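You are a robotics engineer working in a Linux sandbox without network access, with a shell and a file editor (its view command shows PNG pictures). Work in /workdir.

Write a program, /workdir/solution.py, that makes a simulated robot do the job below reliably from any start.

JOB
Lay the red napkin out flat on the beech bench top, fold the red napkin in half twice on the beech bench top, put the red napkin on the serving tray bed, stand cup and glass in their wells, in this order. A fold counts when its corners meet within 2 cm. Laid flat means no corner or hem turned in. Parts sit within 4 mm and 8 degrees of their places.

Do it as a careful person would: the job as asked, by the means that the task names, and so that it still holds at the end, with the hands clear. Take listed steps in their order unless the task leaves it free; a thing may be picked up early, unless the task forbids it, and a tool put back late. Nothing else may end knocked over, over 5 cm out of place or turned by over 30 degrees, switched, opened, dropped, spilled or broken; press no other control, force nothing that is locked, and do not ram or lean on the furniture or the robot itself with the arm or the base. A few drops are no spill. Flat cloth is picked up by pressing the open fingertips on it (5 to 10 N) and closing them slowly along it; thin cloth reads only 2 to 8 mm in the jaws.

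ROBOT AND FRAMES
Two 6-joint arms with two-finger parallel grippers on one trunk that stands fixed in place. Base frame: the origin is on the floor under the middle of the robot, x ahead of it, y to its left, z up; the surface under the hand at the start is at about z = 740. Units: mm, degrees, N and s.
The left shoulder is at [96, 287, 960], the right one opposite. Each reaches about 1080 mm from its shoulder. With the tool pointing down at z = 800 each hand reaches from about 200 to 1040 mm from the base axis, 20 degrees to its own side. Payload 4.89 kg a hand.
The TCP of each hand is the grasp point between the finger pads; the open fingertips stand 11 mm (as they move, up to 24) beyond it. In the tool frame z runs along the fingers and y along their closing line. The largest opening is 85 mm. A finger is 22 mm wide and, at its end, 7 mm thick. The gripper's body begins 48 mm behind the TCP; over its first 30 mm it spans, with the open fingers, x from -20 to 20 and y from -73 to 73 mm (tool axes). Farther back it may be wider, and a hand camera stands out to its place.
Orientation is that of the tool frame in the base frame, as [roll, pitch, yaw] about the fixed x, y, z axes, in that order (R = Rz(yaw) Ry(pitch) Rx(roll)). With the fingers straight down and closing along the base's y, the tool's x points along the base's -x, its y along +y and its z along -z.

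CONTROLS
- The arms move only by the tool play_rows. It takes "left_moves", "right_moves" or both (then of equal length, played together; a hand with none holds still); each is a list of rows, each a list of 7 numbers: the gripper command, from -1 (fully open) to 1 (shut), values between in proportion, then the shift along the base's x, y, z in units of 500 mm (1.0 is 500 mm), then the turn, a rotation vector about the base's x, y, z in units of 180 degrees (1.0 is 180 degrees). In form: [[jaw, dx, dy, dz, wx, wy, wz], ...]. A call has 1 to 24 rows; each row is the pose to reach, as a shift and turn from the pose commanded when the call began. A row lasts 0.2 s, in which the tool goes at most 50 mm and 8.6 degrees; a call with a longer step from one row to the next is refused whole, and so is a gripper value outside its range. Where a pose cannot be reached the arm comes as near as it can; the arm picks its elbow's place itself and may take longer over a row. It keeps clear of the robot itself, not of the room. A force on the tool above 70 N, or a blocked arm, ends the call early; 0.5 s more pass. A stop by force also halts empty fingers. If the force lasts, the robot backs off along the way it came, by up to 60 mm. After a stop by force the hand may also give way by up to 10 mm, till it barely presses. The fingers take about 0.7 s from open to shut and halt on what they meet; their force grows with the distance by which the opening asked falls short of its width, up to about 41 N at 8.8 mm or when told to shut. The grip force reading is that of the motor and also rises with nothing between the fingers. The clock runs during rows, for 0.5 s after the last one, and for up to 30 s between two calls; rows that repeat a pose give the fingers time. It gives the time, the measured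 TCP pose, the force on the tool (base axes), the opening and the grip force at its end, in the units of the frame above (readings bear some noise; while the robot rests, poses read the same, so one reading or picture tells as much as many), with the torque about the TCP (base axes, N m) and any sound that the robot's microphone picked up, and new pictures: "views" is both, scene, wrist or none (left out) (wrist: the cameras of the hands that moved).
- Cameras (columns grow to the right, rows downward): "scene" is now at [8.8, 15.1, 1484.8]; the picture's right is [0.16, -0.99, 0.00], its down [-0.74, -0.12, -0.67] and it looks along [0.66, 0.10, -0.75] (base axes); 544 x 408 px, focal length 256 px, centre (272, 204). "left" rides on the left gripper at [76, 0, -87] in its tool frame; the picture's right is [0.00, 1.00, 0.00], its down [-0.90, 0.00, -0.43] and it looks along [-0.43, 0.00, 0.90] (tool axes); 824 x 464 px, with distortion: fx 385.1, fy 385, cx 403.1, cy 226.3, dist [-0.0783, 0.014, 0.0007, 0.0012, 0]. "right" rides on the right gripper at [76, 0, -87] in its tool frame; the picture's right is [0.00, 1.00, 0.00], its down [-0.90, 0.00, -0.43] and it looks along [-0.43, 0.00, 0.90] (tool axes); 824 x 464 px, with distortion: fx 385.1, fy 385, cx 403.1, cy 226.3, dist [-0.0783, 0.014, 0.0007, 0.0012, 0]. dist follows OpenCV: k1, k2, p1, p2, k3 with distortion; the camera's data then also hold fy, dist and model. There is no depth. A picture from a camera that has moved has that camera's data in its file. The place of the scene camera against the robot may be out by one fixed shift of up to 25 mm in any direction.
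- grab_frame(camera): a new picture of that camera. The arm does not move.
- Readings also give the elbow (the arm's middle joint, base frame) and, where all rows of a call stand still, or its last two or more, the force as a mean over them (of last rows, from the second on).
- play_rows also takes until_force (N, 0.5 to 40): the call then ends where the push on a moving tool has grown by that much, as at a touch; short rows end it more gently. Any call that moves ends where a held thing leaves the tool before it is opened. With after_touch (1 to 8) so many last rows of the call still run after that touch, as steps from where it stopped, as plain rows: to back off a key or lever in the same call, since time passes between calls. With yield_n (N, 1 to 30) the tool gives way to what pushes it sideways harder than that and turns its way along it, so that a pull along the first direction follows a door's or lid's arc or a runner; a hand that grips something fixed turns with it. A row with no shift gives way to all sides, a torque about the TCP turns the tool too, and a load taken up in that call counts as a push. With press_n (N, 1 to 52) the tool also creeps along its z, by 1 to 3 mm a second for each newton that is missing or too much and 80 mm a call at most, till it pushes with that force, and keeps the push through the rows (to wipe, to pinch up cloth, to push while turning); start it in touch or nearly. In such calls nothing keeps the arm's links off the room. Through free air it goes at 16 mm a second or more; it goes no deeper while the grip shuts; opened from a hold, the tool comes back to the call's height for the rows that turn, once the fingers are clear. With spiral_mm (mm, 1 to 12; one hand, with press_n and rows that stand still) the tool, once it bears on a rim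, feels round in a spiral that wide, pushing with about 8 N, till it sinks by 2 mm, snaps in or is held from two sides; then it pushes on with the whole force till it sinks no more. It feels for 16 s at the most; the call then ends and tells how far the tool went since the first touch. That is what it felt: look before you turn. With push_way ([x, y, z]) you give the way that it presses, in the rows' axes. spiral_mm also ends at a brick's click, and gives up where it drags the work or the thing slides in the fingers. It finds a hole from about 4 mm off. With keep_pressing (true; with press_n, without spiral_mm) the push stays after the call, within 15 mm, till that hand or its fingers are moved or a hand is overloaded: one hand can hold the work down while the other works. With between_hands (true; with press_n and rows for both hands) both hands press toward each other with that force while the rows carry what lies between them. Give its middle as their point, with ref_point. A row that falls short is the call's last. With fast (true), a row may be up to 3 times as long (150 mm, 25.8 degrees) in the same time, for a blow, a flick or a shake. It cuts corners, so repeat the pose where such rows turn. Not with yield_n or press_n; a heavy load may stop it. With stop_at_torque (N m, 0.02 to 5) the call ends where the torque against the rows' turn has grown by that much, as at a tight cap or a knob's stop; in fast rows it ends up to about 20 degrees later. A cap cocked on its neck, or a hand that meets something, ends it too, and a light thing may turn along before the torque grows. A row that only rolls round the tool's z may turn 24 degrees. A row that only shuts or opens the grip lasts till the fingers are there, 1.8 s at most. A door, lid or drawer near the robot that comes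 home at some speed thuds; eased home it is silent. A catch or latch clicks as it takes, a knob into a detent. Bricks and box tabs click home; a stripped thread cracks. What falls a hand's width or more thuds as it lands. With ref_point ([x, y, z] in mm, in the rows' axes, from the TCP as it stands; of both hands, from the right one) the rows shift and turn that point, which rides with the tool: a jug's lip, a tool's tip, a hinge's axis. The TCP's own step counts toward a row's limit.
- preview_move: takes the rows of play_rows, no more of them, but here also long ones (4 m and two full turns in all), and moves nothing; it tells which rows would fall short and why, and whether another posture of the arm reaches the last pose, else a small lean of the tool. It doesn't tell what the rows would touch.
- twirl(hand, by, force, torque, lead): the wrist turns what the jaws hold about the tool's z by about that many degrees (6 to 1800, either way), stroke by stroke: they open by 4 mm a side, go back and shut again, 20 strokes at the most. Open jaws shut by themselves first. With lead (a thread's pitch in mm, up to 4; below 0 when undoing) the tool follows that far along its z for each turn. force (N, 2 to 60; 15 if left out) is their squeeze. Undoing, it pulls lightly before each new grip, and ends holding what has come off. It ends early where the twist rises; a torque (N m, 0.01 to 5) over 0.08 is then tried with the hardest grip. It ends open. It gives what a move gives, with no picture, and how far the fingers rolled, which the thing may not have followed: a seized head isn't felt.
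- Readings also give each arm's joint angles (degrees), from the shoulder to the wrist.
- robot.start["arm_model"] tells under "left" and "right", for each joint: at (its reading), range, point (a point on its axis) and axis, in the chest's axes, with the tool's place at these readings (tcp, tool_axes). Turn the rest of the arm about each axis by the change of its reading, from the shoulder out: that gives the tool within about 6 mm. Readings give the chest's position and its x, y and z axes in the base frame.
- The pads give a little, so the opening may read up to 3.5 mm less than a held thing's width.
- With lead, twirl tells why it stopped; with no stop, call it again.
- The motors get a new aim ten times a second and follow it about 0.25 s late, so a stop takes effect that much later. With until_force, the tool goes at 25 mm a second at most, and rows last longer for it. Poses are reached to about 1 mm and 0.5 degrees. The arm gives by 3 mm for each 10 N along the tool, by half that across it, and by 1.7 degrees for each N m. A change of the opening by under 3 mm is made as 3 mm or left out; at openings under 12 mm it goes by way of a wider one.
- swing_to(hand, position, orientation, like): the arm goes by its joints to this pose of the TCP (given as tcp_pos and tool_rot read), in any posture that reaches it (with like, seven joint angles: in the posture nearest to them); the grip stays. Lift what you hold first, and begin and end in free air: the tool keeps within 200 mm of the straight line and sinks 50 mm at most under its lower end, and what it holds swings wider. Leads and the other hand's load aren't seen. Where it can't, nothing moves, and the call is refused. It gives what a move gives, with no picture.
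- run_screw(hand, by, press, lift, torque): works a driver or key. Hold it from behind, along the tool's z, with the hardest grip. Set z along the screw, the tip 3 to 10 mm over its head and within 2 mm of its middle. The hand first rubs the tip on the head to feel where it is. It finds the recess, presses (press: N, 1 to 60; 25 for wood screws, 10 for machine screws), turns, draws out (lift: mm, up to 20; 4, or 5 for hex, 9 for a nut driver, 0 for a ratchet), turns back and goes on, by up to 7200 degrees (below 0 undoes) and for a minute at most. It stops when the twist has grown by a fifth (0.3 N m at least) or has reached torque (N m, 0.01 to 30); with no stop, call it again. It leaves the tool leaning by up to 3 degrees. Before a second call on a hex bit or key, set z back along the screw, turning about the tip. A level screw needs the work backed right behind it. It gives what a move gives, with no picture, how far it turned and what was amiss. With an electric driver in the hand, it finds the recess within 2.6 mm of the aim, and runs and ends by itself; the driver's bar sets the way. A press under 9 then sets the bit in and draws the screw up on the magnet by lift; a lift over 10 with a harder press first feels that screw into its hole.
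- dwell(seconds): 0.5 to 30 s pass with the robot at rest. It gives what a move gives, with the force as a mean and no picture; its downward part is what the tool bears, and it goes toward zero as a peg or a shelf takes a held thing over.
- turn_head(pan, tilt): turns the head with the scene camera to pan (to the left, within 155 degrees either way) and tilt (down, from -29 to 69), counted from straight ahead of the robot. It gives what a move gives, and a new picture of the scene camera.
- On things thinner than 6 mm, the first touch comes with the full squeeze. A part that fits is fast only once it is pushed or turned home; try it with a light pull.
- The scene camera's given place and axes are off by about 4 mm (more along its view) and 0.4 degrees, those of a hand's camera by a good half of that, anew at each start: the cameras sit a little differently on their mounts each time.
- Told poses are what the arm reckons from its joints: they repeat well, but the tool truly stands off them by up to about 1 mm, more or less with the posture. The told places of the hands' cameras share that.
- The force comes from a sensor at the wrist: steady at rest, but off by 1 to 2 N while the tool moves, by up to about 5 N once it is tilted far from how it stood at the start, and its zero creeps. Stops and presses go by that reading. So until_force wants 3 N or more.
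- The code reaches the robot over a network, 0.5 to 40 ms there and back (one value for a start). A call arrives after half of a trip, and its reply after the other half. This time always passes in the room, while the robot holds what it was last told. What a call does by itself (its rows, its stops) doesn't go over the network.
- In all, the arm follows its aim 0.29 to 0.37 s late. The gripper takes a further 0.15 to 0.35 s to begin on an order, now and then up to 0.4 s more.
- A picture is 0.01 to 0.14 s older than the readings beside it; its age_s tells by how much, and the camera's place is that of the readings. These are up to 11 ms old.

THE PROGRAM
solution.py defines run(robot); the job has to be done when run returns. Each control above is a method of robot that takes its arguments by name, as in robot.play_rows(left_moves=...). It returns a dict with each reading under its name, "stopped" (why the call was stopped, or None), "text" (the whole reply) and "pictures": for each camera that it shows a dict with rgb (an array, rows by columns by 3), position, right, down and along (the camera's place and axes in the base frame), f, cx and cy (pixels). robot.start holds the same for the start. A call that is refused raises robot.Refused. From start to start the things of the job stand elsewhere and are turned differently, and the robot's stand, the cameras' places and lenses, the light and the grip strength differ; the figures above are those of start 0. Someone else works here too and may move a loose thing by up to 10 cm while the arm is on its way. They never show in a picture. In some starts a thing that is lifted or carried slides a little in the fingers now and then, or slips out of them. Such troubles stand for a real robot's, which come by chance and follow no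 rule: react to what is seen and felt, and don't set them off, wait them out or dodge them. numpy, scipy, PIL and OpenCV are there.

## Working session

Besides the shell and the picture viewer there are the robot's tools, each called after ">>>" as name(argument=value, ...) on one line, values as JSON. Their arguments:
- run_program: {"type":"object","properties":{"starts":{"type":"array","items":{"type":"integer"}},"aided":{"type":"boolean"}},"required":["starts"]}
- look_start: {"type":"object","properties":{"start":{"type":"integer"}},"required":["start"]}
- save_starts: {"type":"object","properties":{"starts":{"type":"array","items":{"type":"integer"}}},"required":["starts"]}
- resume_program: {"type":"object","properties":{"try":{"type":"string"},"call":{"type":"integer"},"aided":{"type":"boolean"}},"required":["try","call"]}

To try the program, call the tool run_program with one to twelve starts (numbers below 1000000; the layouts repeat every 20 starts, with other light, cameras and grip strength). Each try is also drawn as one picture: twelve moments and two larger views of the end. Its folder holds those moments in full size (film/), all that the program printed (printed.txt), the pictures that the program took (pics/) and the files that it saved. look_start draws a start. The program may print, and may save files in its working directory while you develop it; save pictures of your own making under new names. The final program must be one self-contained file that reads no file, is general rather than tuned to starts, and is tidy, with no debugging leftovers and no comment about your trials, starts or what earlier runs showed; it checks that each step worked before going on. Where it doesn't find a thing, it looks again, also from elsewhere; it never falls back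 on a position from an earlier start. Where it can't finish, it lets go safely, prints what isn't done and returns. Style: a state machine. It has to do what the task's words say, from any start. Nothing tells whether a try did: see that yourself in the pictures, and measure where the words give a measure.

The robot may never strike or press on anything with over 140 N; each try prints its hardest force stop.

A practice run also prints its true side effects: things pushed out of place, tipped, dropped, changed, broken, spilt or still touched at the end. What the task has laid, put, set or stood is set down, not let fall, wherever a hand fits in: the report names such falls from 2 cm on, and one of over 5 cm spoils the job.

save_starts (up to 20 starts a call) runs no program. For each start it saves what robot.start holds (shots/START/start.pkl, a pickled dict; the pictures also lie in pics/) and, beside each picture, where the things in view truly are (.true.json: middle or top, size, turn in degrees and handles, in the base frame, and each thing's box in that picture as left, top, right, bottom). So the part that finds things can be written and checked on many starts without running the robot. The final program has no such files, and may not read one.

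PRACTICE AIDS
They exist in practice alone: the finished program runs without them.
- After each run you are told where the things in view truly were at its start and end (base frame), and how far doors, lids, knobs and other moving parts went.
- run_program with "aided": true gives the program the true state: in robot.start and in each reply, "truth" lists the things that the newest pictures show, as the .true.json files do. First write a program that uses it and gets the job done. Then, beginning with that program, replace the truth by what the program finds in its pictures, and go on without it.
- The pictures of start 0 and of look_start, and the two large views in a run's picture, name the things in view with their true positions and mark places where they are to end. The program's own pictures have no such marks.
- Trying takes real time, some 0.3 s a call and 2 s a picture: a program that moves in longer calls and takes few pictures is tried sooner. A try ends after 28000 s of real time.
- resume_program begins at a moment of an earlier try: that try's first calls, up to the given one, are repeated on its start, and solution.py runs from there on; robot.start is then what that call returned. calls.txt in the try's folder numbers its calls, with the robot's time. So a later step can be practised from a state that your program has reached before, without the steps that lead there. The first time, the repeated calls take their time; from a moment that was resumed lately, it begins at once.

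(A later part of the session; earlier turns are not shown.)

>>> run_program(starts=[2003,2004,2005,2006,2007,2008,2010,2011,2012,2015,2016,2018], aided=true)

```text
start 2003: the program ran to its end; ended at 489 s after 261 calls; force stops 0; side effects: none; picture: runs/108_start2003/film.png
truly, at the start (base frame, mm): red napkin middle [781.0, -219.0, 747.0], its own corners [[744.0, -96.0, 741.0], [825.0, -270.0, 756.0], [796.0, -175.0, 753.0], [909.0, -223.0, 749.0]], 36% lying open; beech bench top top [780.0, 250.0, 740.0], turned 90.0 degrees; serving tray bed top [683.0, 289.0, 746.0], turned 36.0 degrees; serving tray middle [659.0, 323.0, 747.0], turned 36.0 degrees; orange demitasse cup middle [471.0, -141.0, 767.0], turned -118.0 degrees; small water glass middle [535.0, -236.0, 778.0], turned -12.0 degrees; almond cookie box middle [485.0, -420.0, 759.0], turned -3.0 degrees; shipping label middle [725.0, -475.0, 815.0], turned -90.0 degrees; sugar cube box middle [608.0, -470.0, 755.0], turned -87.0 degrees
truly, at the end (base frame, mm): red napkin middle [680.0, 285.0, 753.0], its own corners [[644.0, 170.0, 747.0], [654.0, 181.0, 749.0], [653.0, 167.0, 747.0], [650.0, 169.0, 747.0]], 24% lying open; beech bench top top [780.0, 250.0, 740.0], turned 90.0 degrees; serving tray bed top [683.0, 289.0, 746.0], turned 36.0 degrees; serving tray middle [659.0, 323.0, 747.0], turned 36.0 degrees; orange demitasse cup middle [439.0, 471.0, 767.0], turned -75.0 degrees; small water glass middle [593.0, 580.0, 778.0], turned 39.0 degrees; ground coffee pack middle [485.0, -515.0, 760.0], turned 2.0 degrees; almond cookie box middle [485.0, -420.0, 759.0], turned -3.0 degrees; sugar cube box middle [608.0, -470.0, 755.0], turned -87.0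 degrees; brown carton left bottom flap middle [468.0, -665.0, 748.0], turned to 0.0 degrees (shut 90.0, open 0.0); shipping label middle [725.0, -475.0, 815.0], turned -90.0 degrees; brown carton left wall middle [550.0, -665.0, 748.0], turned to 2.0 degrees (shut 90.0, open 0.0); brown carton front bottom flap middle [464.0, -695.0, 742.0], turned to 0.0 degrees (shut 90.0, open 0.0); brown carton middle [550.0, -695.0, 742.0], turned -90.0 degrees; brown carton left top flap middle [632.0, -665.0, 748.0], turned to 0.0 degrees (shut 90.0, open 0.0); label feeder middle [755.0, -475.0, 777.0], turned -90.0 degrees
truly, parts that move: brown carton left bottom flap turns from 90 (shut) to 0 (open) degrees: 0 at the start, 0 to 0 on the way, 0 at the end; brown carton left wall turns from 90 (shut) to 0 (open) degrees: 2 at the start, 2 to 2 on the way, 2 at the end; brown carton front bottom flap turns from 90 (shut) to 0 (open) degrees: 0 at the start, 0 to 0 on the way, 0 at the end; brown carton left top flap turns from 90 (shut) to 0 (open) degrees: 0 at the start, 0 to 0 on the way, 0 at the end; brown carton front top flap turns from 90 (shut) to 0 (open) degrees: 0 at the start, 0 to 0 on the way, 0 at the end
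survey: the cup was not found
clear_workplace: the glass has moved
clear_workplace: the glass is not where it was
Not done: put the napkin on the tray; stand the cup in its well; stand the glass in its well

start 2004: the program ran to its end; ended at 405 s after 202 calls; force stops 0; side effects: none; picture: runs/108_start2004/film.png
truly, at the start (base frame, mm): red napkin middle [834.0, -132.0, 747.0], its own corners [[769.0, -12.0, 741.0], [893.0, -176.0, 755.0], [840.0, -86.0, 752.0], [960.0, -114.0, 749.0]], 36% lying open; beech bench top top [830.0, 300.0, 740.0], turned 90.0 degrees; serving tray bed top [685.0, 521.0, 746.0], turned 163.0 degrees; serving tray middle [673.0, 481.0, 747.0], turned 163.0 degrees; orange demitasse cup middle [550.0, -47.0, 767.0], turned 2.0 degrees; small water glass middle [626.0, -195.0, 778.0], turned 71.0 degrees; almond cookie box middle [535.0, -370.0, 759.0], turned -3.0 degrees
truly, at the end (base frame, mm): red napkin middle [675.0, 528.0, 753.0], its own corners [[561.0, 472.0, 747.0], [568.0, 481.0, 748.0], [572.0, 479.0, 748.0], [570.0, 481.0, 747.0]], 23% lying open; beech bench top top [830.0, 300.0, 740.0], turned 90.0 degrees; serving tray bed top [685.0, 521.0, 746.0], turned 163.0 degrees; serving tray middle [673.0, 481.0, 747.0], turned 163.0 degrees; orange demitasse cup middle [491.0, 685.0, 767.0], turned 60.0 degrees; small water glass middle [856.0, 393.0, 778.0], turned 87.0 degrees; ground coffee pack middle [535.0, -465.0, 760.0], turned 2.0 degrees; almond cookie box middle [535.0, -370.0, 759.0], turned -3.0 degrees; brown carton left bottom flap middle [518.0, -615.0, 748.0], turned to 0.0 degrees (shut 90.0, open 0.0); brown carton front bottom flap middle [514.0, -645.0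, 742.0], turned to 0.0 degrees (shut 90.0, open 0.0); brown carton left wall middle [600.0, -615.0, 748.0], turned to 2.0 degrees (shut 90.0, open 0.0); sugar cube box middle [658.0, -420.0, 755.0], turned -87.0 degrees; brown carton middle [600.0, -645.0, 742.0], turned -90.0 degrees; shipping label middle [775.0, -425.0, 815.0], turned -90.0 degrees; brown carton left top flap middle [682.0, -615.0, 748.0], turned to 0.0 degrees (shut 90.0, open 0.0)
truly, parts that move: brown carton left bottom flap turns from 90 (shut) to 0 (open) degrees: 0 at the start, 0 to 0 on the way, 0 at the end; brown carton front bottom flap turns from 90 (shut) to 0 (open) degrees: 0 at the start, 0 to 0 on the way, 0 at the end; brown carton left wall turns from 90 (shut) to 0 (open) degrees: 2 at the start, 2 to 2 on the way, 2 at the end; brown carton left top flap turns from 90 (shut) to 0 (open) degrees: 0 at the start, 0 to 0 on the way, 0 at the end
Not done: stand the cup in its well; stand the glass in its well

start 2005: the program ran to its end; ended at 392 s after 194 calls; force stops 0; side effects: none; picture: runs/108_start2005/film.png
truly, at the start (base frame, mm): red napkin middle [772.0, -211.0, 748.0], its own corners [[718.0, -84.0, 741.0], [820.0, -265.0, 754.0], [783.0, -164.0, 754.0], [899.0, -204.0, 749.0]], 36% lying open; beech bench top top [780.0, 250.0, 740.0], turned 90.0 degrees; serving tray bed top [693.0, 411.0, 746.0], turned 174.0 degrees; serving tray middle [689.0, 369.0, 747.0], turned 174.0 degrees; orange demitasse cup middle [476.0, -78.0, 767.0], turned -5.0 degrees; small water glass middle [536.0, -266.0, 778.0], turned 125.0 degrees; almond cookie box middle [485.0, -420.0, 759.0], turned -3.0 degrees
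truly, at the end (base frame, mm): red napkin middle [697.0, 411.0, 754.0], its own corners [[775.0, 318.0, 747.0], [761.0, 323.0, 749.0], [770.0, 319.0, 748.0], [771.0, 318.0, 747.0]], 22% lying open; beech bench top top [780.0, 250.0, 740.0], turned 90.0 degrees; serving tray bed top [693.0, 411.0, 746.0], turned 174.0 degrees; serving tray middle [689.0, 369.0, 747.0], turned 174.0 degrees; orange demitasse cup middle [439.0, 572.0, 767.0], turned 48.0 degrees; small water glass middle [447.0, 430.0, 778.0], turned 168.0 degrees; ground coffee pack middle [485.0, -515.0, 760.0], turned 2.0 degrees; almond cookie box middle [485.0, -420.0, 759.0], turned -3.0 degrees; sugar cube box middle [608.0, -470.0, 755.0], turned -87.0 degrees; brown carton left bottom flap middle [468.0, -665.0, 748.0], turned to 0.0 degrees (shut 90.0, open 0.0); shipping label middle [725.0, -475.0, 815.0], turned -90.0 degrees; brown carton left wall middle [550.0, -665.0, 748.0], turned to 2.0 degrees (shut 90.0, open 0.0); brown carton front bottom flap middle [464.0, -695.0, 742.0], turned to 0.0 degrees (shut 90.0, open 0.0); brown carton middle [550.0, -695.0, 742.0], turned -90.0 degrees; brown carton left top flap middle [632.0, -665.0, 748.0], turned to 0.0 degrees (shut 90.0, open 0.0); label feeder middle [755.0, -475.0, 777.0], turned -90.0 degrees
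truly, parts that move: brown carton left bottom flap turns from 90 (shut) to 0 (open) degrees: 0 at the start, 0 to 0 on the way, 0 at the end; brown carton left wall turns from 90 (shut) to 0 (open) degrees: 2 at the start, 2 to 2 on the way, 2 at the end; brown carton front bottom flap turns from 90 (shut) to 0 (open) degrees: 0 at the start, 0 to 0 on the way, 0 at the end; brown carton left top flap turns from 90 (shut) to 0 (open) degrees: 0 at the start, 0 to 0 on the way, 0 at the end
Not done: stand the cup in its well; stand the glass in its well

start 2006: the program ran to its end; ended at 460 s after 225 calls; force stops 0; side effects: none; picture: runs/108_start2006/film.png
truly, at the start (base frame, mm): red napkin middle [762.0, -305.0, 748.0], its own corners [[691.0, -173.0, 741.0], [813.0, -366.0, 756.0], [773.0, -257.0, 753.0], [891.0, -295.0, 749.0]], 37% lying open; beech bench top top [780.0, 150.0, 740.0], turned 90.0 degrees; serving tray bed top [743.0, 348.0, 746.0], turned 81.0 degrees; serving tray middle [701.0, 354.0, 747.0], turned 81.0 degrees; orange demitasse cup middle [489.0, -224.0, 767.0], turned -25.0 degrees; small water glass middle [580.0, -335.0, 778.0], turned -83.0 degrees; shipping label middle [725.0, -575.0, 815.0], turned -90.0 degrees; label feeder middle [755.0, -575.0, 777.0], turned -90.0 degrees; sugar cube box middle [608.0, -570.0, 755.0], turned -87.0 degrees; almond cookie box middle [485.0, -520.0, 759.0], turned -3.0 degrees; ground coffee pack middle [485.0, -615.0, 760.0], turned 2.0 degrees
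truly, at the end (base frame, mm): red napkin middle [631.0, -40.0, 745.0], its own corners [[659.0, -153.0, 746.0], [653.0, -149.0, 746.0], [661.0, -152.0, 742.0], [654.0, -151.0, 750.0]], 27% lying open; beech bench top top [780.0, 150.0, 740.0], turned 90.0 degrees; serving tray bed top [743.0, 348.0, 746.0], turned 81.0 degrees; serving tray middle [701.0, 354.0, 747.0], turned 81.0 degrees; orange demitasse cup middle [436.0, 479.0, 767.0], turned 25.0 degrees; small water glass middle [453.0, 329.0, 778.0], turned -64.0 degrees; almond cookie box middle [485.0, -520.0, 759.0], turned -3.0 degrees; ground coffee pack middle [485.0, -615.0, 760.0], turned 2.0 degrees; sugar cube box middle [608.0, -570.0, 755.0], turned -87.0 degrees; shipping label middle [725.0, -575.0, 815.0], turned -90.0 degrees; brown carton left bottom flap middle [468.0, -765.0, 748.0], turned to 0.0 degrees (shut 90.0, open 0.0)
truly, parts that move: brown carton left top flap turns from 90 (shut) to 0 (open) degrees: 0 at the start, 0 to 0 on the way, 0 at the end; brown carton left bottom flap turns from 90 (shut) to 0 (open) degrees: 0 at the start, 0 to 0 on the way, 0 at the end
Not done: put the napkin on the tray; stand the cup in its well; stand the glass in its well

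start 2007: the program ran to its end; ended at 383 s after 194 calls; force stops 0; side effects: none; picture: runs/108_start2007/film.png
truly, at the start (base frame, mm): red napkin middle [707.0, -158.0, 747.0], its own corners [[662.0, -32.0, 741.0], [749.0, -212.0, 755.0], [719.0, -112.0, 753.0], [834.0, -154.0, 749.0]], 36% lying open; beech bench top top [730.0, 300.0, 740.0], turned 90.0 degrees; serving tray bed top [534.0, 625.0, 746.0], turned -159.0 degrees; serving tray middle [549.0, 585.0, 747.0], turned -159.0 degrees; orange demitasse cup middle [480.0, -55.0, 767.0], turned 96.0 degrees; small water glass middle [496.0, -167.0, 778.0], turned -69.0 degrees; almond cookie box middle [435.0, -370.0, 759.0], turned -3.0 degrees; shipping label middle [675.0, -425.0, 815.0], turned -90.0 degrees
truly, at the end (base frame, mm): red napkin middle [537.0, 626.0, 754.0], its own corners [[476.0, 513.0, 748.0], [491.0, 518.0, 748.0], [489.0, 516.0, 747.0], [487.0, 518.0, 747.0]], 23% lying open; beech bench top top [730.0, 300.0, 740.0], turned 90.0 degrees; serving tray bed top [534.0, 625.0, 746.0], turned -159.0 degrees; serving tray middle [549.0, 585.0, 747.0], turned -159.0 degrees; orange demitasse cup middle [850.0, 536.0, 767.0], turned 119.0 degrees; small water glass middle [844.0, 395.0, 778.0], turned -41.0 degrees; ground coffee pack middle [435.0, -465.0, 760.0], turned 2.0 degrees; almond cookie box middle [435.0, -370.0, 759.0], turned -3.0 degrees; sugar cube box middle [558.0, -420.0, 755.0], turned -87.0 degrees; brown carton left bottom flap middle [418.0, -615.0, 748.0], turned to 0.0 degrees (shut 90.0, open 0.0); shipping label middle [675.0, -425.0, 815.0], turned -90.0 degrees; brown carton left wall middle [500.0, -615.0,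 748.0], turned to 2.0 degrees (shut 90.0, open 0.0); brown carton front bottom flap middle [414.0, -645.0, 742.0], turned to 0.0 degrees (shut 90.0, open 0.0); brown carton middle [500.0, -645.0, 742.0], turned -90.0 degrees; brown carton left top flap middle [582.0, -615.0, 748.0], turned to 0.0 degrees (shut 90.0, open 0.0); brown carton front top flap middle [586.0, -645.0, 742.0], turned to 0.0 degrees (shut 90.0, open 0.0)
truly, parts that move: brown carton left bottom flap turns from 90 (shut) to 0 (open) degrees: 0 at the start, 0 to 0 on the way, 0 at the end; brown carton left wall turns from 90 (shut) to 0 (open) degrees: 2 at the start, 2 to 2 on the way, 2 at the end; brown carton front bottom flap turns from 90 (shut) to 0 (open) degrees: 0 at the start, 0 to 0 on the way, 0 at the end; brown carton left top flap turns from 90 (shut) to 0 (open) degrees: 0 at the start, 0 to 0 on the way, 0 at the end; brown carton back bottom flap turns from 90 (shut) to 0 (open) degrees: 0 at the start, 0 to 0 on the way, 0 at the end; brown carton front top flap turns from 90 (shut) to 0 (open) degrees: 0 at the start, 0 to 0 on the way, 0 at the end
Not done: stand the cup in its well; stand the glass in its well

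start 2008: the program ran to its end; ended at 448 s after 229 calls; force stops 0; side effects: none; picture: runs/108_start2008/film.png
truly, at the start (base frame, mm): red napkin middle [713.0, -343.0, 748.0], its own corners [[655.0, -230.0, 741.0], [759.0, -379.0, 755.0], [719.0, -296.0, 759.0], [836.0, -321.0, 747.0]], 37% lying open; beech bench top top [680.0, 100.0, 740.0], turned 90.0 degrees; serving tray bed top [631.0, 135.0, 746.0], turned 56.0 degrees; serving tray middle [596.0, 158.0, 747.0], turned 56.0 degrees; orange demitasse cup middle [439.0, -247.0, 767.0], turned -109.0 degrees; small water glass middle [407.0, -362.0, 778.0], turned -47.0 degrees; shipping label middle [625.0, -625.0, 815.0], turned -90.0 degrees; label feeder middle [655.0, -625.0, 777.0], turned -90.0 degrees; sugar cube box middle [508.0, -620.0, 755.0], turned -87.0 degrees; almond cookie box middle [385.0, -570.0, 759.0], turned -3.0 degrees; ground coffee pack middle [385.0, -665.0, 760.0], turned 2.0 degrees
truly, at the end (base frame, mm): red napkin middle [631.0, 135.0, 756.0], its own corners [[633.0, 14.0, 749.0], [638.0, 17.0, 747.0], [631.0, 16.0, 750.0], [647.0, 19.0, 753.0]], 22% lying open; beech bench top top [680.0, 100.0, 740.0], turned 90.0 degrees; serving tray bed top [631.0, 135.0, 746.0], turned 56.0 degrees; serving tray middle [596.0, 158.0, 747.0], turned 56.0 degrees; orange demitasse cup middle [401.0, 325.0, 767.0], turned -78.0 degrees; small water glass middle [524.0, 436.0, 778.0], turned 3.0 degrees; almond cookie box middle [385.0, -570.0, 759.0], turned -3.0 degrees; shipping label middle [625.0, -625.0, 815.0], turned -90.0 degrees; sugar cube box middle [508.0, -620.0, 755.0], turned -87.0 degrees; ground coffee pack middle [385.0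, -665.0, 760.0], turned 2.0 degrees; label feeder middle [655.0, -625.0, 777.0], turned -90.0 degrees
truly, parts that move: brown carton left bottom flap turns from 90 (shut) to 0 (open) degrees: 0 at the start, 0 to 0 on the way, 0 at the end; brown carton left wall turns from 90 (shut) to 0 (open) degrees: 2 at the start, 2 to 2 on the way, 2 at the end; brown carton left top flap turns from 90 (shut) to 0 (open) degrees: 0 at the start, 0 to 0 on the way, 0 at the end; brown carton front bottom flap turns from 90 (shut) to 0 (open) degrees: 0 at the start, 0 to 0 on the way, 0 at the end
check_served: the napkin has come undone
Not done: put the napkin on the tray; stand the cup in its well; stand the glass in its well

start 2010: the program ran to its end; ended at 460 s after 192 calls; force stops 0; side effects: none; picture: runs/108_start2010/film.png
truly, at the start (base frame, mm): red napkin middle [870.0, -309.0, 747.0], its own corners [[797.0, -185.0, 741.0], [936.0, -364.0, 757.0], [876.0, -260.0, 753.0], [997.0, -290.0, 749.0]], 37% lying open; beech bench top top [880.0, 150.0, 740.0], turned 90.0 degrees; serving tray bed top [784.0, 189.0, 746.0], turned -11.0 degrees; serving tray middle [793.0, 230.0, 747.0], turned -11.0 degrees; orange demitasse cup middle [680.0, -225.0, 767.0], turned 159.0 degrees; small water glass middle [581.0, -387.0, 778.0], turned 156.0 degrees; almond cookie box middle [585.0, -520.0, 759.0], turned -3.0 degrees; shipping label middle [825.0, -575.0, 815.0], turned -90.0 degrees; sugar cube box middle [708.0, -570.0, 755.0], turned -87.0 degrees; label feeder middle [855.0, -575.0, 777.0], turned -90.0 degrees; ground coffee pack middle [585.0, -615.0, 760.0], turned 2.0 degrees
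truly, at the end (base frame, mm): red napkin middle [656.0, -210.0, 742.0], its own corners [[812.0, -414.0, 746.0], [520.0, -331.0, 741.0], [506.0, -19.0, 741.0], [852.0, -67.0, 741.0]], 96% lying open; beech bench top top [880.0, 150.0, 740.0], turned 90.0 degrees; serving tray bed top [784.0, 189.0, 746.0], turned -11.0 degrees; serving tray middle [793.0, 230.0, 747.0], turned -11.0 degrees; orange demitasse cup middle [763.0, 484.0, 767.0], turned -179.0 degrees; small water glass middle [603.0, 423.0, 778.0], turned -172.0 degrees; almond cookie box middle [585.0, -520.0, 759.0], turned -3.0 degrees; ground coffee pack middle [585.0, -615.0, 760.0], turned 2.0 degrees; sugar cube box middle [708.0, -570.0, 755.0], turned -87.0 degrees
truly, parts that move: brown carton left wall turns from 90 (shut) to 0 (open) degrees: 2 at the start, 2 to 2 on the way, 2 at the end; brown carton left bottom flap turns from 90 (shut) to 0 (open) degrees: 0 at the start, 0 to 0 on the way, 0 at the end; brown carton left top flap turns from 90 (shut) to 0 (open) degrees: 0 at the start, 0 to 0 on the way, 0 at the end; brown carton front bottom flap turns from 90 (shut) to 0 (open) degrees: 0 at the start, 0 to 0 on the way, 0 at the end
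Not done: fold the napkin twice; put the napkin on the tray; stand the cup in its well; stand the glass in its well

start 2011: the program ran to its end; ended at 470 s after 211 calls; force stops 0; side effects: none; picture: runs/108_start2011/film.png
truly, at the start (base frame, mm): red napkin middle [688.0, -309.0, 747.0], its own corners [[644.0, -189.0, 741.0], [734.0, -354.0, 754.0], [702.0, -263.0, 754.0], [816.0, -305.0, 748.0]], 36% lying open; beech bench top top [680.0, 150.0, 740.0], turned 90.0 degrees; serving tray bed top [597.0, 230.0, 746.0], turned 78.0 degrees; serving tray middle [556.0, 239.0, 747.0], turned 78.0 degrees; orange demitasse cup middle [347.0, -203.0, 767.0], turned -171.0 degrees; small water glass middle [443.0, -357.0, 778.0], turned 168.0 degrees; shipping label middle [625.0, -575.0, 815.0], turned -90.0 degrees; label feeder middle [655.0, -575.0, 777.0], turned -90.0 degrees; sugar cube box middle [508.0, -570.0, 755.0], turned -87.0 degrees; almond cookie box middle [385.0, -520.0, 759.0], turned -3.0 degrees; ground coffee pack middle [385.0, -615.0, 760.0], turned 2.0 degrees
truly, at the end (base frame, mm): red napkin middle [494.0, -147.0, 741.0], its own corners [[675.0, 25.0, 741.0], [321.0, 31.0, 741.0], [316.0, -315.0, 741.0], [672.0, -319.0, 741.0]], 97% lying open; beech bench top top [680.0, 150.0, 740.0], turned 90.0 degrees; serving tray bed top [597.0, 230.0, 746.0], turned 78.0 degrees; serving tray middle [556.0, 239.0, 747.0], turned 78.0 degrees; orange demitasse cup middle [437.0, 497.0, 767.0], turned -110.0 degrees; small water glass middle [582.0, 488.0, 778.0], turned -141.0 degrees; almond cookie box middle [385.0, -520.0, 759.0], turned -3.0 degrees; shipping label middle [625.0, -575.0,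 815.0], turned -90.0 degrees; sugar cube box middle [508.0, -570.0, 755.0], turned -87.0 degrees; ground coffee pack middle [385.0, -615.0, 760.0], turned 2.0 degrees; label feeder middle [655.0, -575.0, 777.0], turned -90.0 degrees; brown carton left wall middle [450.0, -765.0, 748.0], turned to 2.0 degrees (shut 90.0, open 0.0); brown carton left bottom flap middle [368.0, -765.0, 748.0], turned to 0.0 degrees (shut 90.0, open 0.0)
truly, parts that move: brown carton left wall turns from 90 (shut) to 0 (open) degrees: 2 at the start, 2 to 2 on the way, 2 at the end; brown carton left top flap turns from 90 (shut) to 0 (open) degrees: 0 at the start, 0 to 0 on the way, 0 at the end; brown carton left bottom flap turns from 90 (shut) to 0 (open) degrees: 0 at the start, 0 to 0 on the way, 0 at the end
Not done: fold the napkin twice; put the napkin on the tray; stand the cup in its well; stand the glass in its well

start 2012: the program ran to its end; ended at 477 s after 250 calls; force stops 0; side effects: none; picture: runs/108_start2012/film.png
truly, at the start (base frame, mm): red napkin middle [791.0, -323.0, 747.0], its own corners [[804.0, -185.0, 741.0], [813.0, -414.0, 749.0], [820.0, -289.0, 759.0], [904.0, -374.0, 748.0]], 37% lying open; beech bench top top [780.0, 100.0, 740.0], turned 90.0 degrees; serving tray bed top [772.0, 308.0, 746.0], turned 133.0 degrees; serving tray middle [741.0, 279.0, 747.0], turned 133.0 degrees; orange demitasse cup middle [469.0, -269.0, 767.0], turned 66.0 degrees; small water glass middle [538.0, -422.0, 778.0], turned 32.0 degrees; almond cookie box middle [485.0, -570.0, 759.0], turned -3.0 degrees; shipping label middle [725.0, -625.0, 815.0], turned -90.0 degrees; sugar cube box middle [608.0, -620.0, 755.0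], turned -87.0 degrees
truly, at the end (base frame, mm): red napkin middle [776.0, 313.0, 753.0], its own corners [[774.0, 193.0, 748.0], [776.0, 197.0, 748.0], [776.0, 186.0, 750.0], [775.0, 196.0, 753.0]], 23% lying open; beech bench top top [780.0, 100.0, 740.0], turned 90.0 degrees; serving tray bed top [772.0, 308.0, 746.0], turned 133.0 degrees; serving tray middle [741.0, 279.0, 747.0], turned 133.0 degrees; orange demitasse cup middle [448.0, 339.0, 767.0], turned 98.0 degrees; small water glass middle [445.0, 199.0, 778.0], turned 44.0 degrees; almond cookie box middle [485.0, -570.0, 759.0], turned -3.0 degrees; ground coffee pack middle [485.0, -665.0, 760.0], turned 2.0 degrees; sugar cube box middle [608.0, -620.0, 755.0], turned -87.0 degrees; shipping label middle [725.0, -625.0, 815.0], turned -90.0 degrees
truly, parts that move: brown carton left top flap turns from 90 (shut) to 0 (open) degrees: 0 at the start, 0 to 0 on the way, 0 at the end; brown carton left wall turns from 90 (shut) to 0 (open) degrees: 2 at the start, 2 to 2 on the way, 2 at the end; brown carton left bottom flap turns from 90 (shut) to 0 (open) degrees: 0 at the start, 0 to 0 on the way, 0 at the end; brown carton front bottom flap turns from 90 (shut) to 0 (open) degrees: 0 at the start, 0 to 0 on the way, 0 at the end
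clear_workplace: the glass has moved
clear_workplace: the glass is not where it was
Not done: put the napkin on the tray; stand the cup in its well; stand the glass in its well

start 2015: the program ran to its end; ended at 411 s after 214 calls; force stops 0; side effects: none; picture: runs/108_start2015/film.png
truly, at the start (base frame, mm): red napkin middle [725.0, -241.0, 747.0], its own corners [[712.0, -112.0, 741.0], [769.0, -323.0, 750.0], [748.0, -198.0, 753.0], [849.0, -269.0, 749.0]], 36% lying open; beech bench top top [730.0, 200.0, 740.0], turned 90.0 degrees; serving tray bed top [582.0, 340.0, 746.0], turned -117.0 degrees; serving tray middle [619.0, 321.0, 747.0], turned -117.0 degrees; orange demitasse cup middle [498.0, -223.0, 767.0], turned 155.0 degrees; small water glass middle [484.0, -314.0, 778.0], turned 81.0 degrees; almond cookie box middle [435.0, -470.0, 759.0], turned -3.0 degrees; shipping label middle [675.0, -525.0, 815.0], turned -90.0 degrees; sugar cube box middle [558.0, -520.0, 755.0], turned -87.0 degrees; label feeder middle [705.0, -525.0, 777.0], turned -90.0 degrees
truly, at the end (base frame, mm): red napkin middle [583.0, 339.0, 754.0], its own corners [[620.0, 224.0, 747.0], [618.0, 234.0, 749.0], [620.0, 228.0, 747.0], [618.0, 229.0, 747.0]], 23% lying open; beech bench top top [730.0, 200.0, 740.0], turned 90.0 degrees; serving tray bed top [582.0, 340.0, 746.0], turned -117.0 degrees; serving tray middle [619.0, 321.0, 747.0], turned -117.0 degrees; orange demitasse cup middle [854.0, 478.0, 767.0], turned -171.0 degrees; small water glass middle [694.0, 536.0, 778.0], turned 129.0 degrees; almond cookie box middle [435.0, -470.0, 759.0], turned -3.0 degrees; ground coffee pack middle [435.0, -565.0, 760.0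], turned 2.0 degrees; sugar cube box middle [558.0, -520.0, 755.0], turned -87.0 degrees; shipping label middle [675.0, -525.0, 815.0], turned -90.0 degrees; brown carton left bottom flap middle [418.0, -715.0, 748.0], turned to 0.0 degrees (shut 90.0, open 0.0); label feeder middle [705.0, -525.0, 777.0], turned -90.0 degrees; brown carton left wall middle [500.0, -715.0, 748.0], turned to 2.0 degrees (shut 90.0, open 0.0); brown carton front bottom flap middle [414.0, -745.0, 742.0], turned to 0.0 degrees (shut 90.0, open 0.0); brown carton left top flap middle [582.0, -715.0, 748.0], turned to 0.0 degrees (shut 90.0, open 0.0); brown carton middle [500.0, -745.0, 742.0], turned -90.0 degrees
truly, parts that move: brown carton left bottom flap turns from 90 (shut) to 0 (open) degrees: 0 at the start, 0 to 0 on the way, 0 at the end; brown carton left wall turns from 90 (shut) to 0 (open) degrees: 2 at the start, 2 to 2 on the way, 2 at the end; brown carton front bottom flap turns from 90 (shut) to 0 (open) degrees: 0 at the start, 0 to 0 on the way, 0 at the end; brown carton left top flap turns from 90 (shut) to 0 (open) degrees: 0 at the start, 0 to 0 on the way, 0 at the end
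clear_workplace: the cup has moved
clear_workplace: the cup is not where it was
Not done: stand the cup in its well; stand the glass in its well

start 2016: the program ran to its end; ended at 408 s after 203 calls; force stops 0; side effects: none; picture: runs/108_start2016/film.png
truly, at the start (base frame, mm): red napkin middle [840.0, -196.0, 748.0], its own corners [[816.0, -68.0, 741.0], [881.0, -241.0, 753.0], [856.0, -153.0, 754.0], [968.0, -208.0, 749.0]], 36% lying open; beech bench top top [830.0, 250.0, 740.0], turned 90.0 degrees; serving tray bed top [727.0, 410.0, 746.0], turned 126.0 degrees; serving tray middle [693.0, 386.0, 747.0], turned 126.0 degrees; orange demitasse cup middle [600.0, -145.0, 767.0], turned -139.0 degrees; small water glass middle [557.0, -263.0, 778.0], turned 22.0 degrees; shipping label middle [775.0, -475.0, 815.0], turned -90.0 degrees; sugar cube box middle [658.0, -470.0, 755.0], turned -87.0 degrees; almond cookie box middle [535.0, -420.0, 759.0], turned -3.0 degrees; label feeder middle [805.0, -475.0, 777.0], turned -90.0 degrees; ground coffee pack middle [535.0, -515.0, 760.0], turned 2.0 degrees
truly, at the end (base frame, mm): red napkin middle [741.0, 402.0, 752.0], its own corners [[720.0, 278.0, 747.0], [719.0, 295.0, 748.0], [737.0, 285.0, 747.0], [735.0, 284.0, 747.0]], 25% lying open; beech bench top top [830.0, 250.0, 740.0], turned 90.0 degrees; serving tray bed top [727.0, 410.0, 746.0], turned 126.0 degrees; serving tray middle [693.0, 386.0, 747.0], turned 126.0 degrees; orange demitasse cup middle [496.0, 622.0, 767.0], turned -91.0 degrees; small water glass middle [644.0, 614.0, 778.0], turned 80.0 degrees; ground coffee pack middle [535.0, -515.0, 760.0], turned 2.0 degrees; almond cookie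 box middle [535.0, -420.0, 759.0], turned -3.0 degrees; brown carton left bottom flap middle [518.0, -665.0, 748.0], turned to 0.0 degrees (shut 90.0, open 0.0); sugar cube box middle [658.0, -470.0, 755.0], turned -87.0 degrees; brown carton front bottom flap middle [514.0, -695.0, 742.0], turned to 0.0 degrees (shut 90.0, open 0.0); brown carton left wall middle [600.0, -665.0, 748.0], turned to 2.0 degrees (shut 90.0, open 0.0); shipping label middle [775.0, -475.0, 815.0], turned -90.0 degrees; brown carton middle [600.0, -695.0, 742.0], turned -90.0 degrees
truly, parts that move: brown carton left bottom flap turns from 90 (shut) to 0 (open) degrees: 0 at the start, 0 to 0 on the way, 0 at the end; brown carton front bottom flap turns from 90 (shut) to 0 (open) degrees: 0 at the start, 0 to 0 on the way, 0 at the end; brown carton left wall turns from 90 (shut) to 0 (open) degrees: 2 at the start, 2 to 2 on the way, 2 at the end; brown carton left top flap turns from 90 (shut) to 0 (open) degrees: 0 at the start, 0 to 0 on the way, 0 at the end
Not done: stand the cup in its well; stand the glass in its well

start 2018: the program ran to its end; ended at 478 s after 224 calls; force stops 0; side effects: none; picture: runs/108_start2018/film.png
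truly, at the start (base frame, mm): red napkin middle [653.0, -298.0, 748.0], its own corners [[626.0, -162.0, 741.0], [692.0, -367.0, 758.0], [674.0, -254.0, 753.0], [781.0, -317.0, 749.0]], 37% lying open; beech bench top top [730.0, 150.0, 740.0], turned 90.0 degrees; serving tray bed top [527.0, 247.0, 746.0], turned -108.0 degrees; serving tray middle [567.0, 234.0, 747.0], turned -108.0 degrees; orange demitasse cup middle [396.0, -235.0, 767.0], turned 103.0 degrees; small water glass middle [504.0, -379.0, 778.0], turned 60.0 degrees; shipping label middle [675.0, -575.0, 815.0], turned -90.0 degrees; label feeder middle [705.0, -575.0, 777.0], turned -90.0 degrees; sugar cube box middle [558.0, -570.0, 755.0], turned -87.0 degrees; almond cookie box middle [435.0, -520.0, 759.0], turned -3.0 degrees; ground coffee pack middle [435.0, -615.0, 760.0], turned 2.0 degrees
truly, at the end (base frame, mm): red napkin middle [745.0, -191.0, 744.0], its own corners [[756.0, -17.0, 753.0], [753.0, -25.0, 749.0], [737.0, -346.0, 742.0], [747.0, -348.0, 742.0]], 37% lying open; beech bench top top [730.0, 150.0, 740.0], turned 90.0 degrees; serving tray bed top [527.0, 247.0, 746.0], turned -108.0 degrees; serving tray middle [567.0, 234.0, 747.0], turned -108.0 degrees; orange demitasse cup middle [850.0, 293.0, 767.0], turned 132.0 degrees; small water glass middle [783.0, 449.0, 778.0], turned 99.0 degrees; almond cookie box middle [435.0, -520.0, 759.0], turned -3.0 degrees; ground coffee pack middle [435.0, -615.0, 760.0], turned 2.0 degrees; sugar cube box middle [558.0, -570.0, 755.0], turned -87.0 degrees; shipping label middle [675.0, -575.0, 815.0], turned -90.0 degrees; label feeder middle [705.0, -575.0, 777.0], turned -90.0 degrees; brown carton left bottom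 flap middle [418.0, -765.0, 748.0], turned to 0.0 degrees (shut 90.0, open 0.0); brown carton left wall middle [500.0, -765.0, 748.0], turned to 2.0 degrees (shut 90.0, open 0.0)
truly, parts that move: brown carton left wall turns from 90 (shut) to 0 (open) degrees: 2 at the start, 2 to 2 on the way, 2 at the end; brown carton left top flap turns from 90 (shut) to 0 (open) degrees: 0 at the start, 0 to 0 on the way, 0 at the end; brown carton front top flap turns from 90 (shut) to 0 (open) degrees: 0 at the start, 0 to 0 on the way, 0 at the end; brown carton left bottom flap turns from 90 (shut) to 0 (open) degrees: 0 at the start, 0 to 0 on the way, 0 at the end
second_fold: the fingers closed on nothing
second_fold: the fingers closed on nothing
second_fold: the fingers closed on nothing
Not done: fold the napkin twice; put the napkin on the tray; stand the cup in its well; stand the glass in its well
```

```bash
cd /workdir/dev; TAGS=flat,down,FOLD2,SERVED python3 fb.py 108
```

```text
--- 2003 {}
   ! the cup was not found
   ! the glass has moved
   ! the glass is not where it was
  flat t 285.6 sides [356. 354. 357. 354.] diag 6 z [1. 1. 1. 1.] F1 top-bottom [[1, -5, 0], [1, -7, 1]]
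   down      z  1 (  5,  1,  0) (-15, 19, 35) ( -2, 17, 35) max 45 xy 28
   FOLD2     z  1 (  5, -1,  0) ( -6,  6,  3) (  3,  4,  2) max 13 xy 13
   FOLD2     z  1 (  4,  0,  0) ( -6,  6,  2) (  2, -5,  2) max 14 xy 14
--- 2004 {}
  flat t 242.1 sides [354. 350. 358. 349.] diag -5 z [1. 1. 1. 1.] F1 top-bottom [[1, -2, 0], [0, -2, 0]]
   down      z  1 (  0,  1,  0) (-15, 14, 37) (  2, 10, 35) max 42 xy 20
   FOLD2     z  1 (  2,  1,  0) (-12, -6,  4) (  7,-11,  0) max 20 xy 20
   SERVED    z  7 (  2,  2,  1) (  0, -2,  1) ( 10, -8,  0) max 13 xy 13
--- 2005 {}
  flat t 223.2 sides [354. 351. 358. 352.] diag -5 z [1. 1. 1. 1.] F1 top-bottom [[1, -2, 0], [0, -3, 1]]
   down      z  1 (  1,  0,  0) ( -5, 19, 35) (  7, 19, 32) max 40 xy 21
   FOLD2     z  1 (  2,  1,  0) ( -7,  4,  1) (  8, -0,  0) max 16 xy 16
   SERVED    z  7 ( -1,  1,  1) (-10,  5,  2) (  4, -0,  0) max 15 xy 15
--- 2006 {}
  flat t 344.0 sides [354. 354. 354. 352.] diag 13 z [ 1. 12.  1.  1.] F1 top-bottom [[1, -13, -10], [-5, -7, -1]]
   down      z 13 ( 11,  1,-11) ( -7,  8, 26) ( -6,  8, 25) max 42 xy 19
--- 2007 {}
  flat t 217.5 sides [355. 353. 359. 351.] diag -4 z [1. 1. 1. 1.] F1 top-bottom [[2, -4, 0], [-1, -3, 0]]
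   down      z  1 (  2,  1,  0) ( -8, 18, 37) (  6, 17, 35) max 42 xy 19
   FOLD2     z  1 (  2,  1,  0) ( -3, -1,  1) ( -2,-10,  4) max 13 xy 12
   SERVED    z  7 (  3,  1,  0) (  2,  4,  1) ( -1,-12,  1) max 16 xy 16
--- 2008 {}
  flat t 268.6 sides [351. 350. 354. 352.] diag -2 z [ 1. 10.  4.  1.] F1 top-bottom [[2, -5, 3], [-3, -7, -4]]
   down      z  5 ( -8, -3, -4) ( -7, -0, 32) (-23,  0, 37) max 44 xy 23
   FOLD2     z  1 ( -6,  0,  0) ( -1, -4,  0) (-14,-10,  7) max 18 xy 17
   FOLD2     z  3 ( -6, -1, -2) ( -2, -4,  0) (-14,-11,  5) max 18 xy 17
   SERVED    z 10 ( -6, -4, -3) (  0, -3, -1) (-13,-10,  3) max 17 xy 16
--- 2010 {}
--- 2011 {}
--- 2012 {}
   ! the glass has moved
   ! the glass is not where it was
  flat t 283.6 sides [353. 351. 354. 345.] diag -14 z [1. 3. 1. 1.] F1 top-bottom [[2, 0, 1], [0, -1, 0]]
   down      z  9 ( -1, -0,  0) ( -8,  6, 32) ( -4, 21, 14) max 33 xy 22
   FOLD2     z  3 ( -2, -1,  0) (  4, -8,  3) (  3,  4,  6) max 13 xy 13
   FOLD2     z  3 ( -2, -1,  0) (  4, -8,  3) (  4,  4,  5) max 12 xy 12
--- 2015 {}
   ! the cup has moved
   ! the cup is not where it was
  flat t 247.3 sides [354. 353. 359. 350.] diag -4 z [1. 1. 1. 1.] F1 top-bottom [[2, -3, 0], [-2, -2, -1]]
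   down      z  1 (  2,  0,  1) (-23, 17, 36) ( -5, 11, 37) max 46 xy 30
   FOLD2     z  1 (  2,  0,  0) ( -6,  1,  2) (  2, -4,  0) max 10 xy 9
   SERVED    z  7 (  2, -0,  0) ( -2,  5,  2) (  4, -4,  0) max 10 xy 10
--- 2016 {}
  flat t 245.5 sides [355. 353. 360. 352.] diag -3 z [1. 1. 1. 1.] F1 top-bottom [[2, -2, 0], [0, -4, 1]]
   down      z  1 (  3,  1,  0) (-14, 11, 37) (  2,  9, 37) max 42 xy 20
   FOLD2     z  1 (  3,  1,  0) (-11, -7,  1) (  1,-14,  0) max 16 xy 16
   SERVED    z  7 (  1,  2,  0) (-19, -5,  1) ( -5,-15,  0) max 21 xy 21
--- 2018 {}
  flat t 310.8 sides [356. 352. 358. 350.] diag -6 z [1. 1. 1. 1.] F1 top-bottom [[1, -1, 0], [1, -3, 1]]
   ! the fingers closed on nothing
   ! the fingers closed on nothing
   ! the fingers closed on nothing
```

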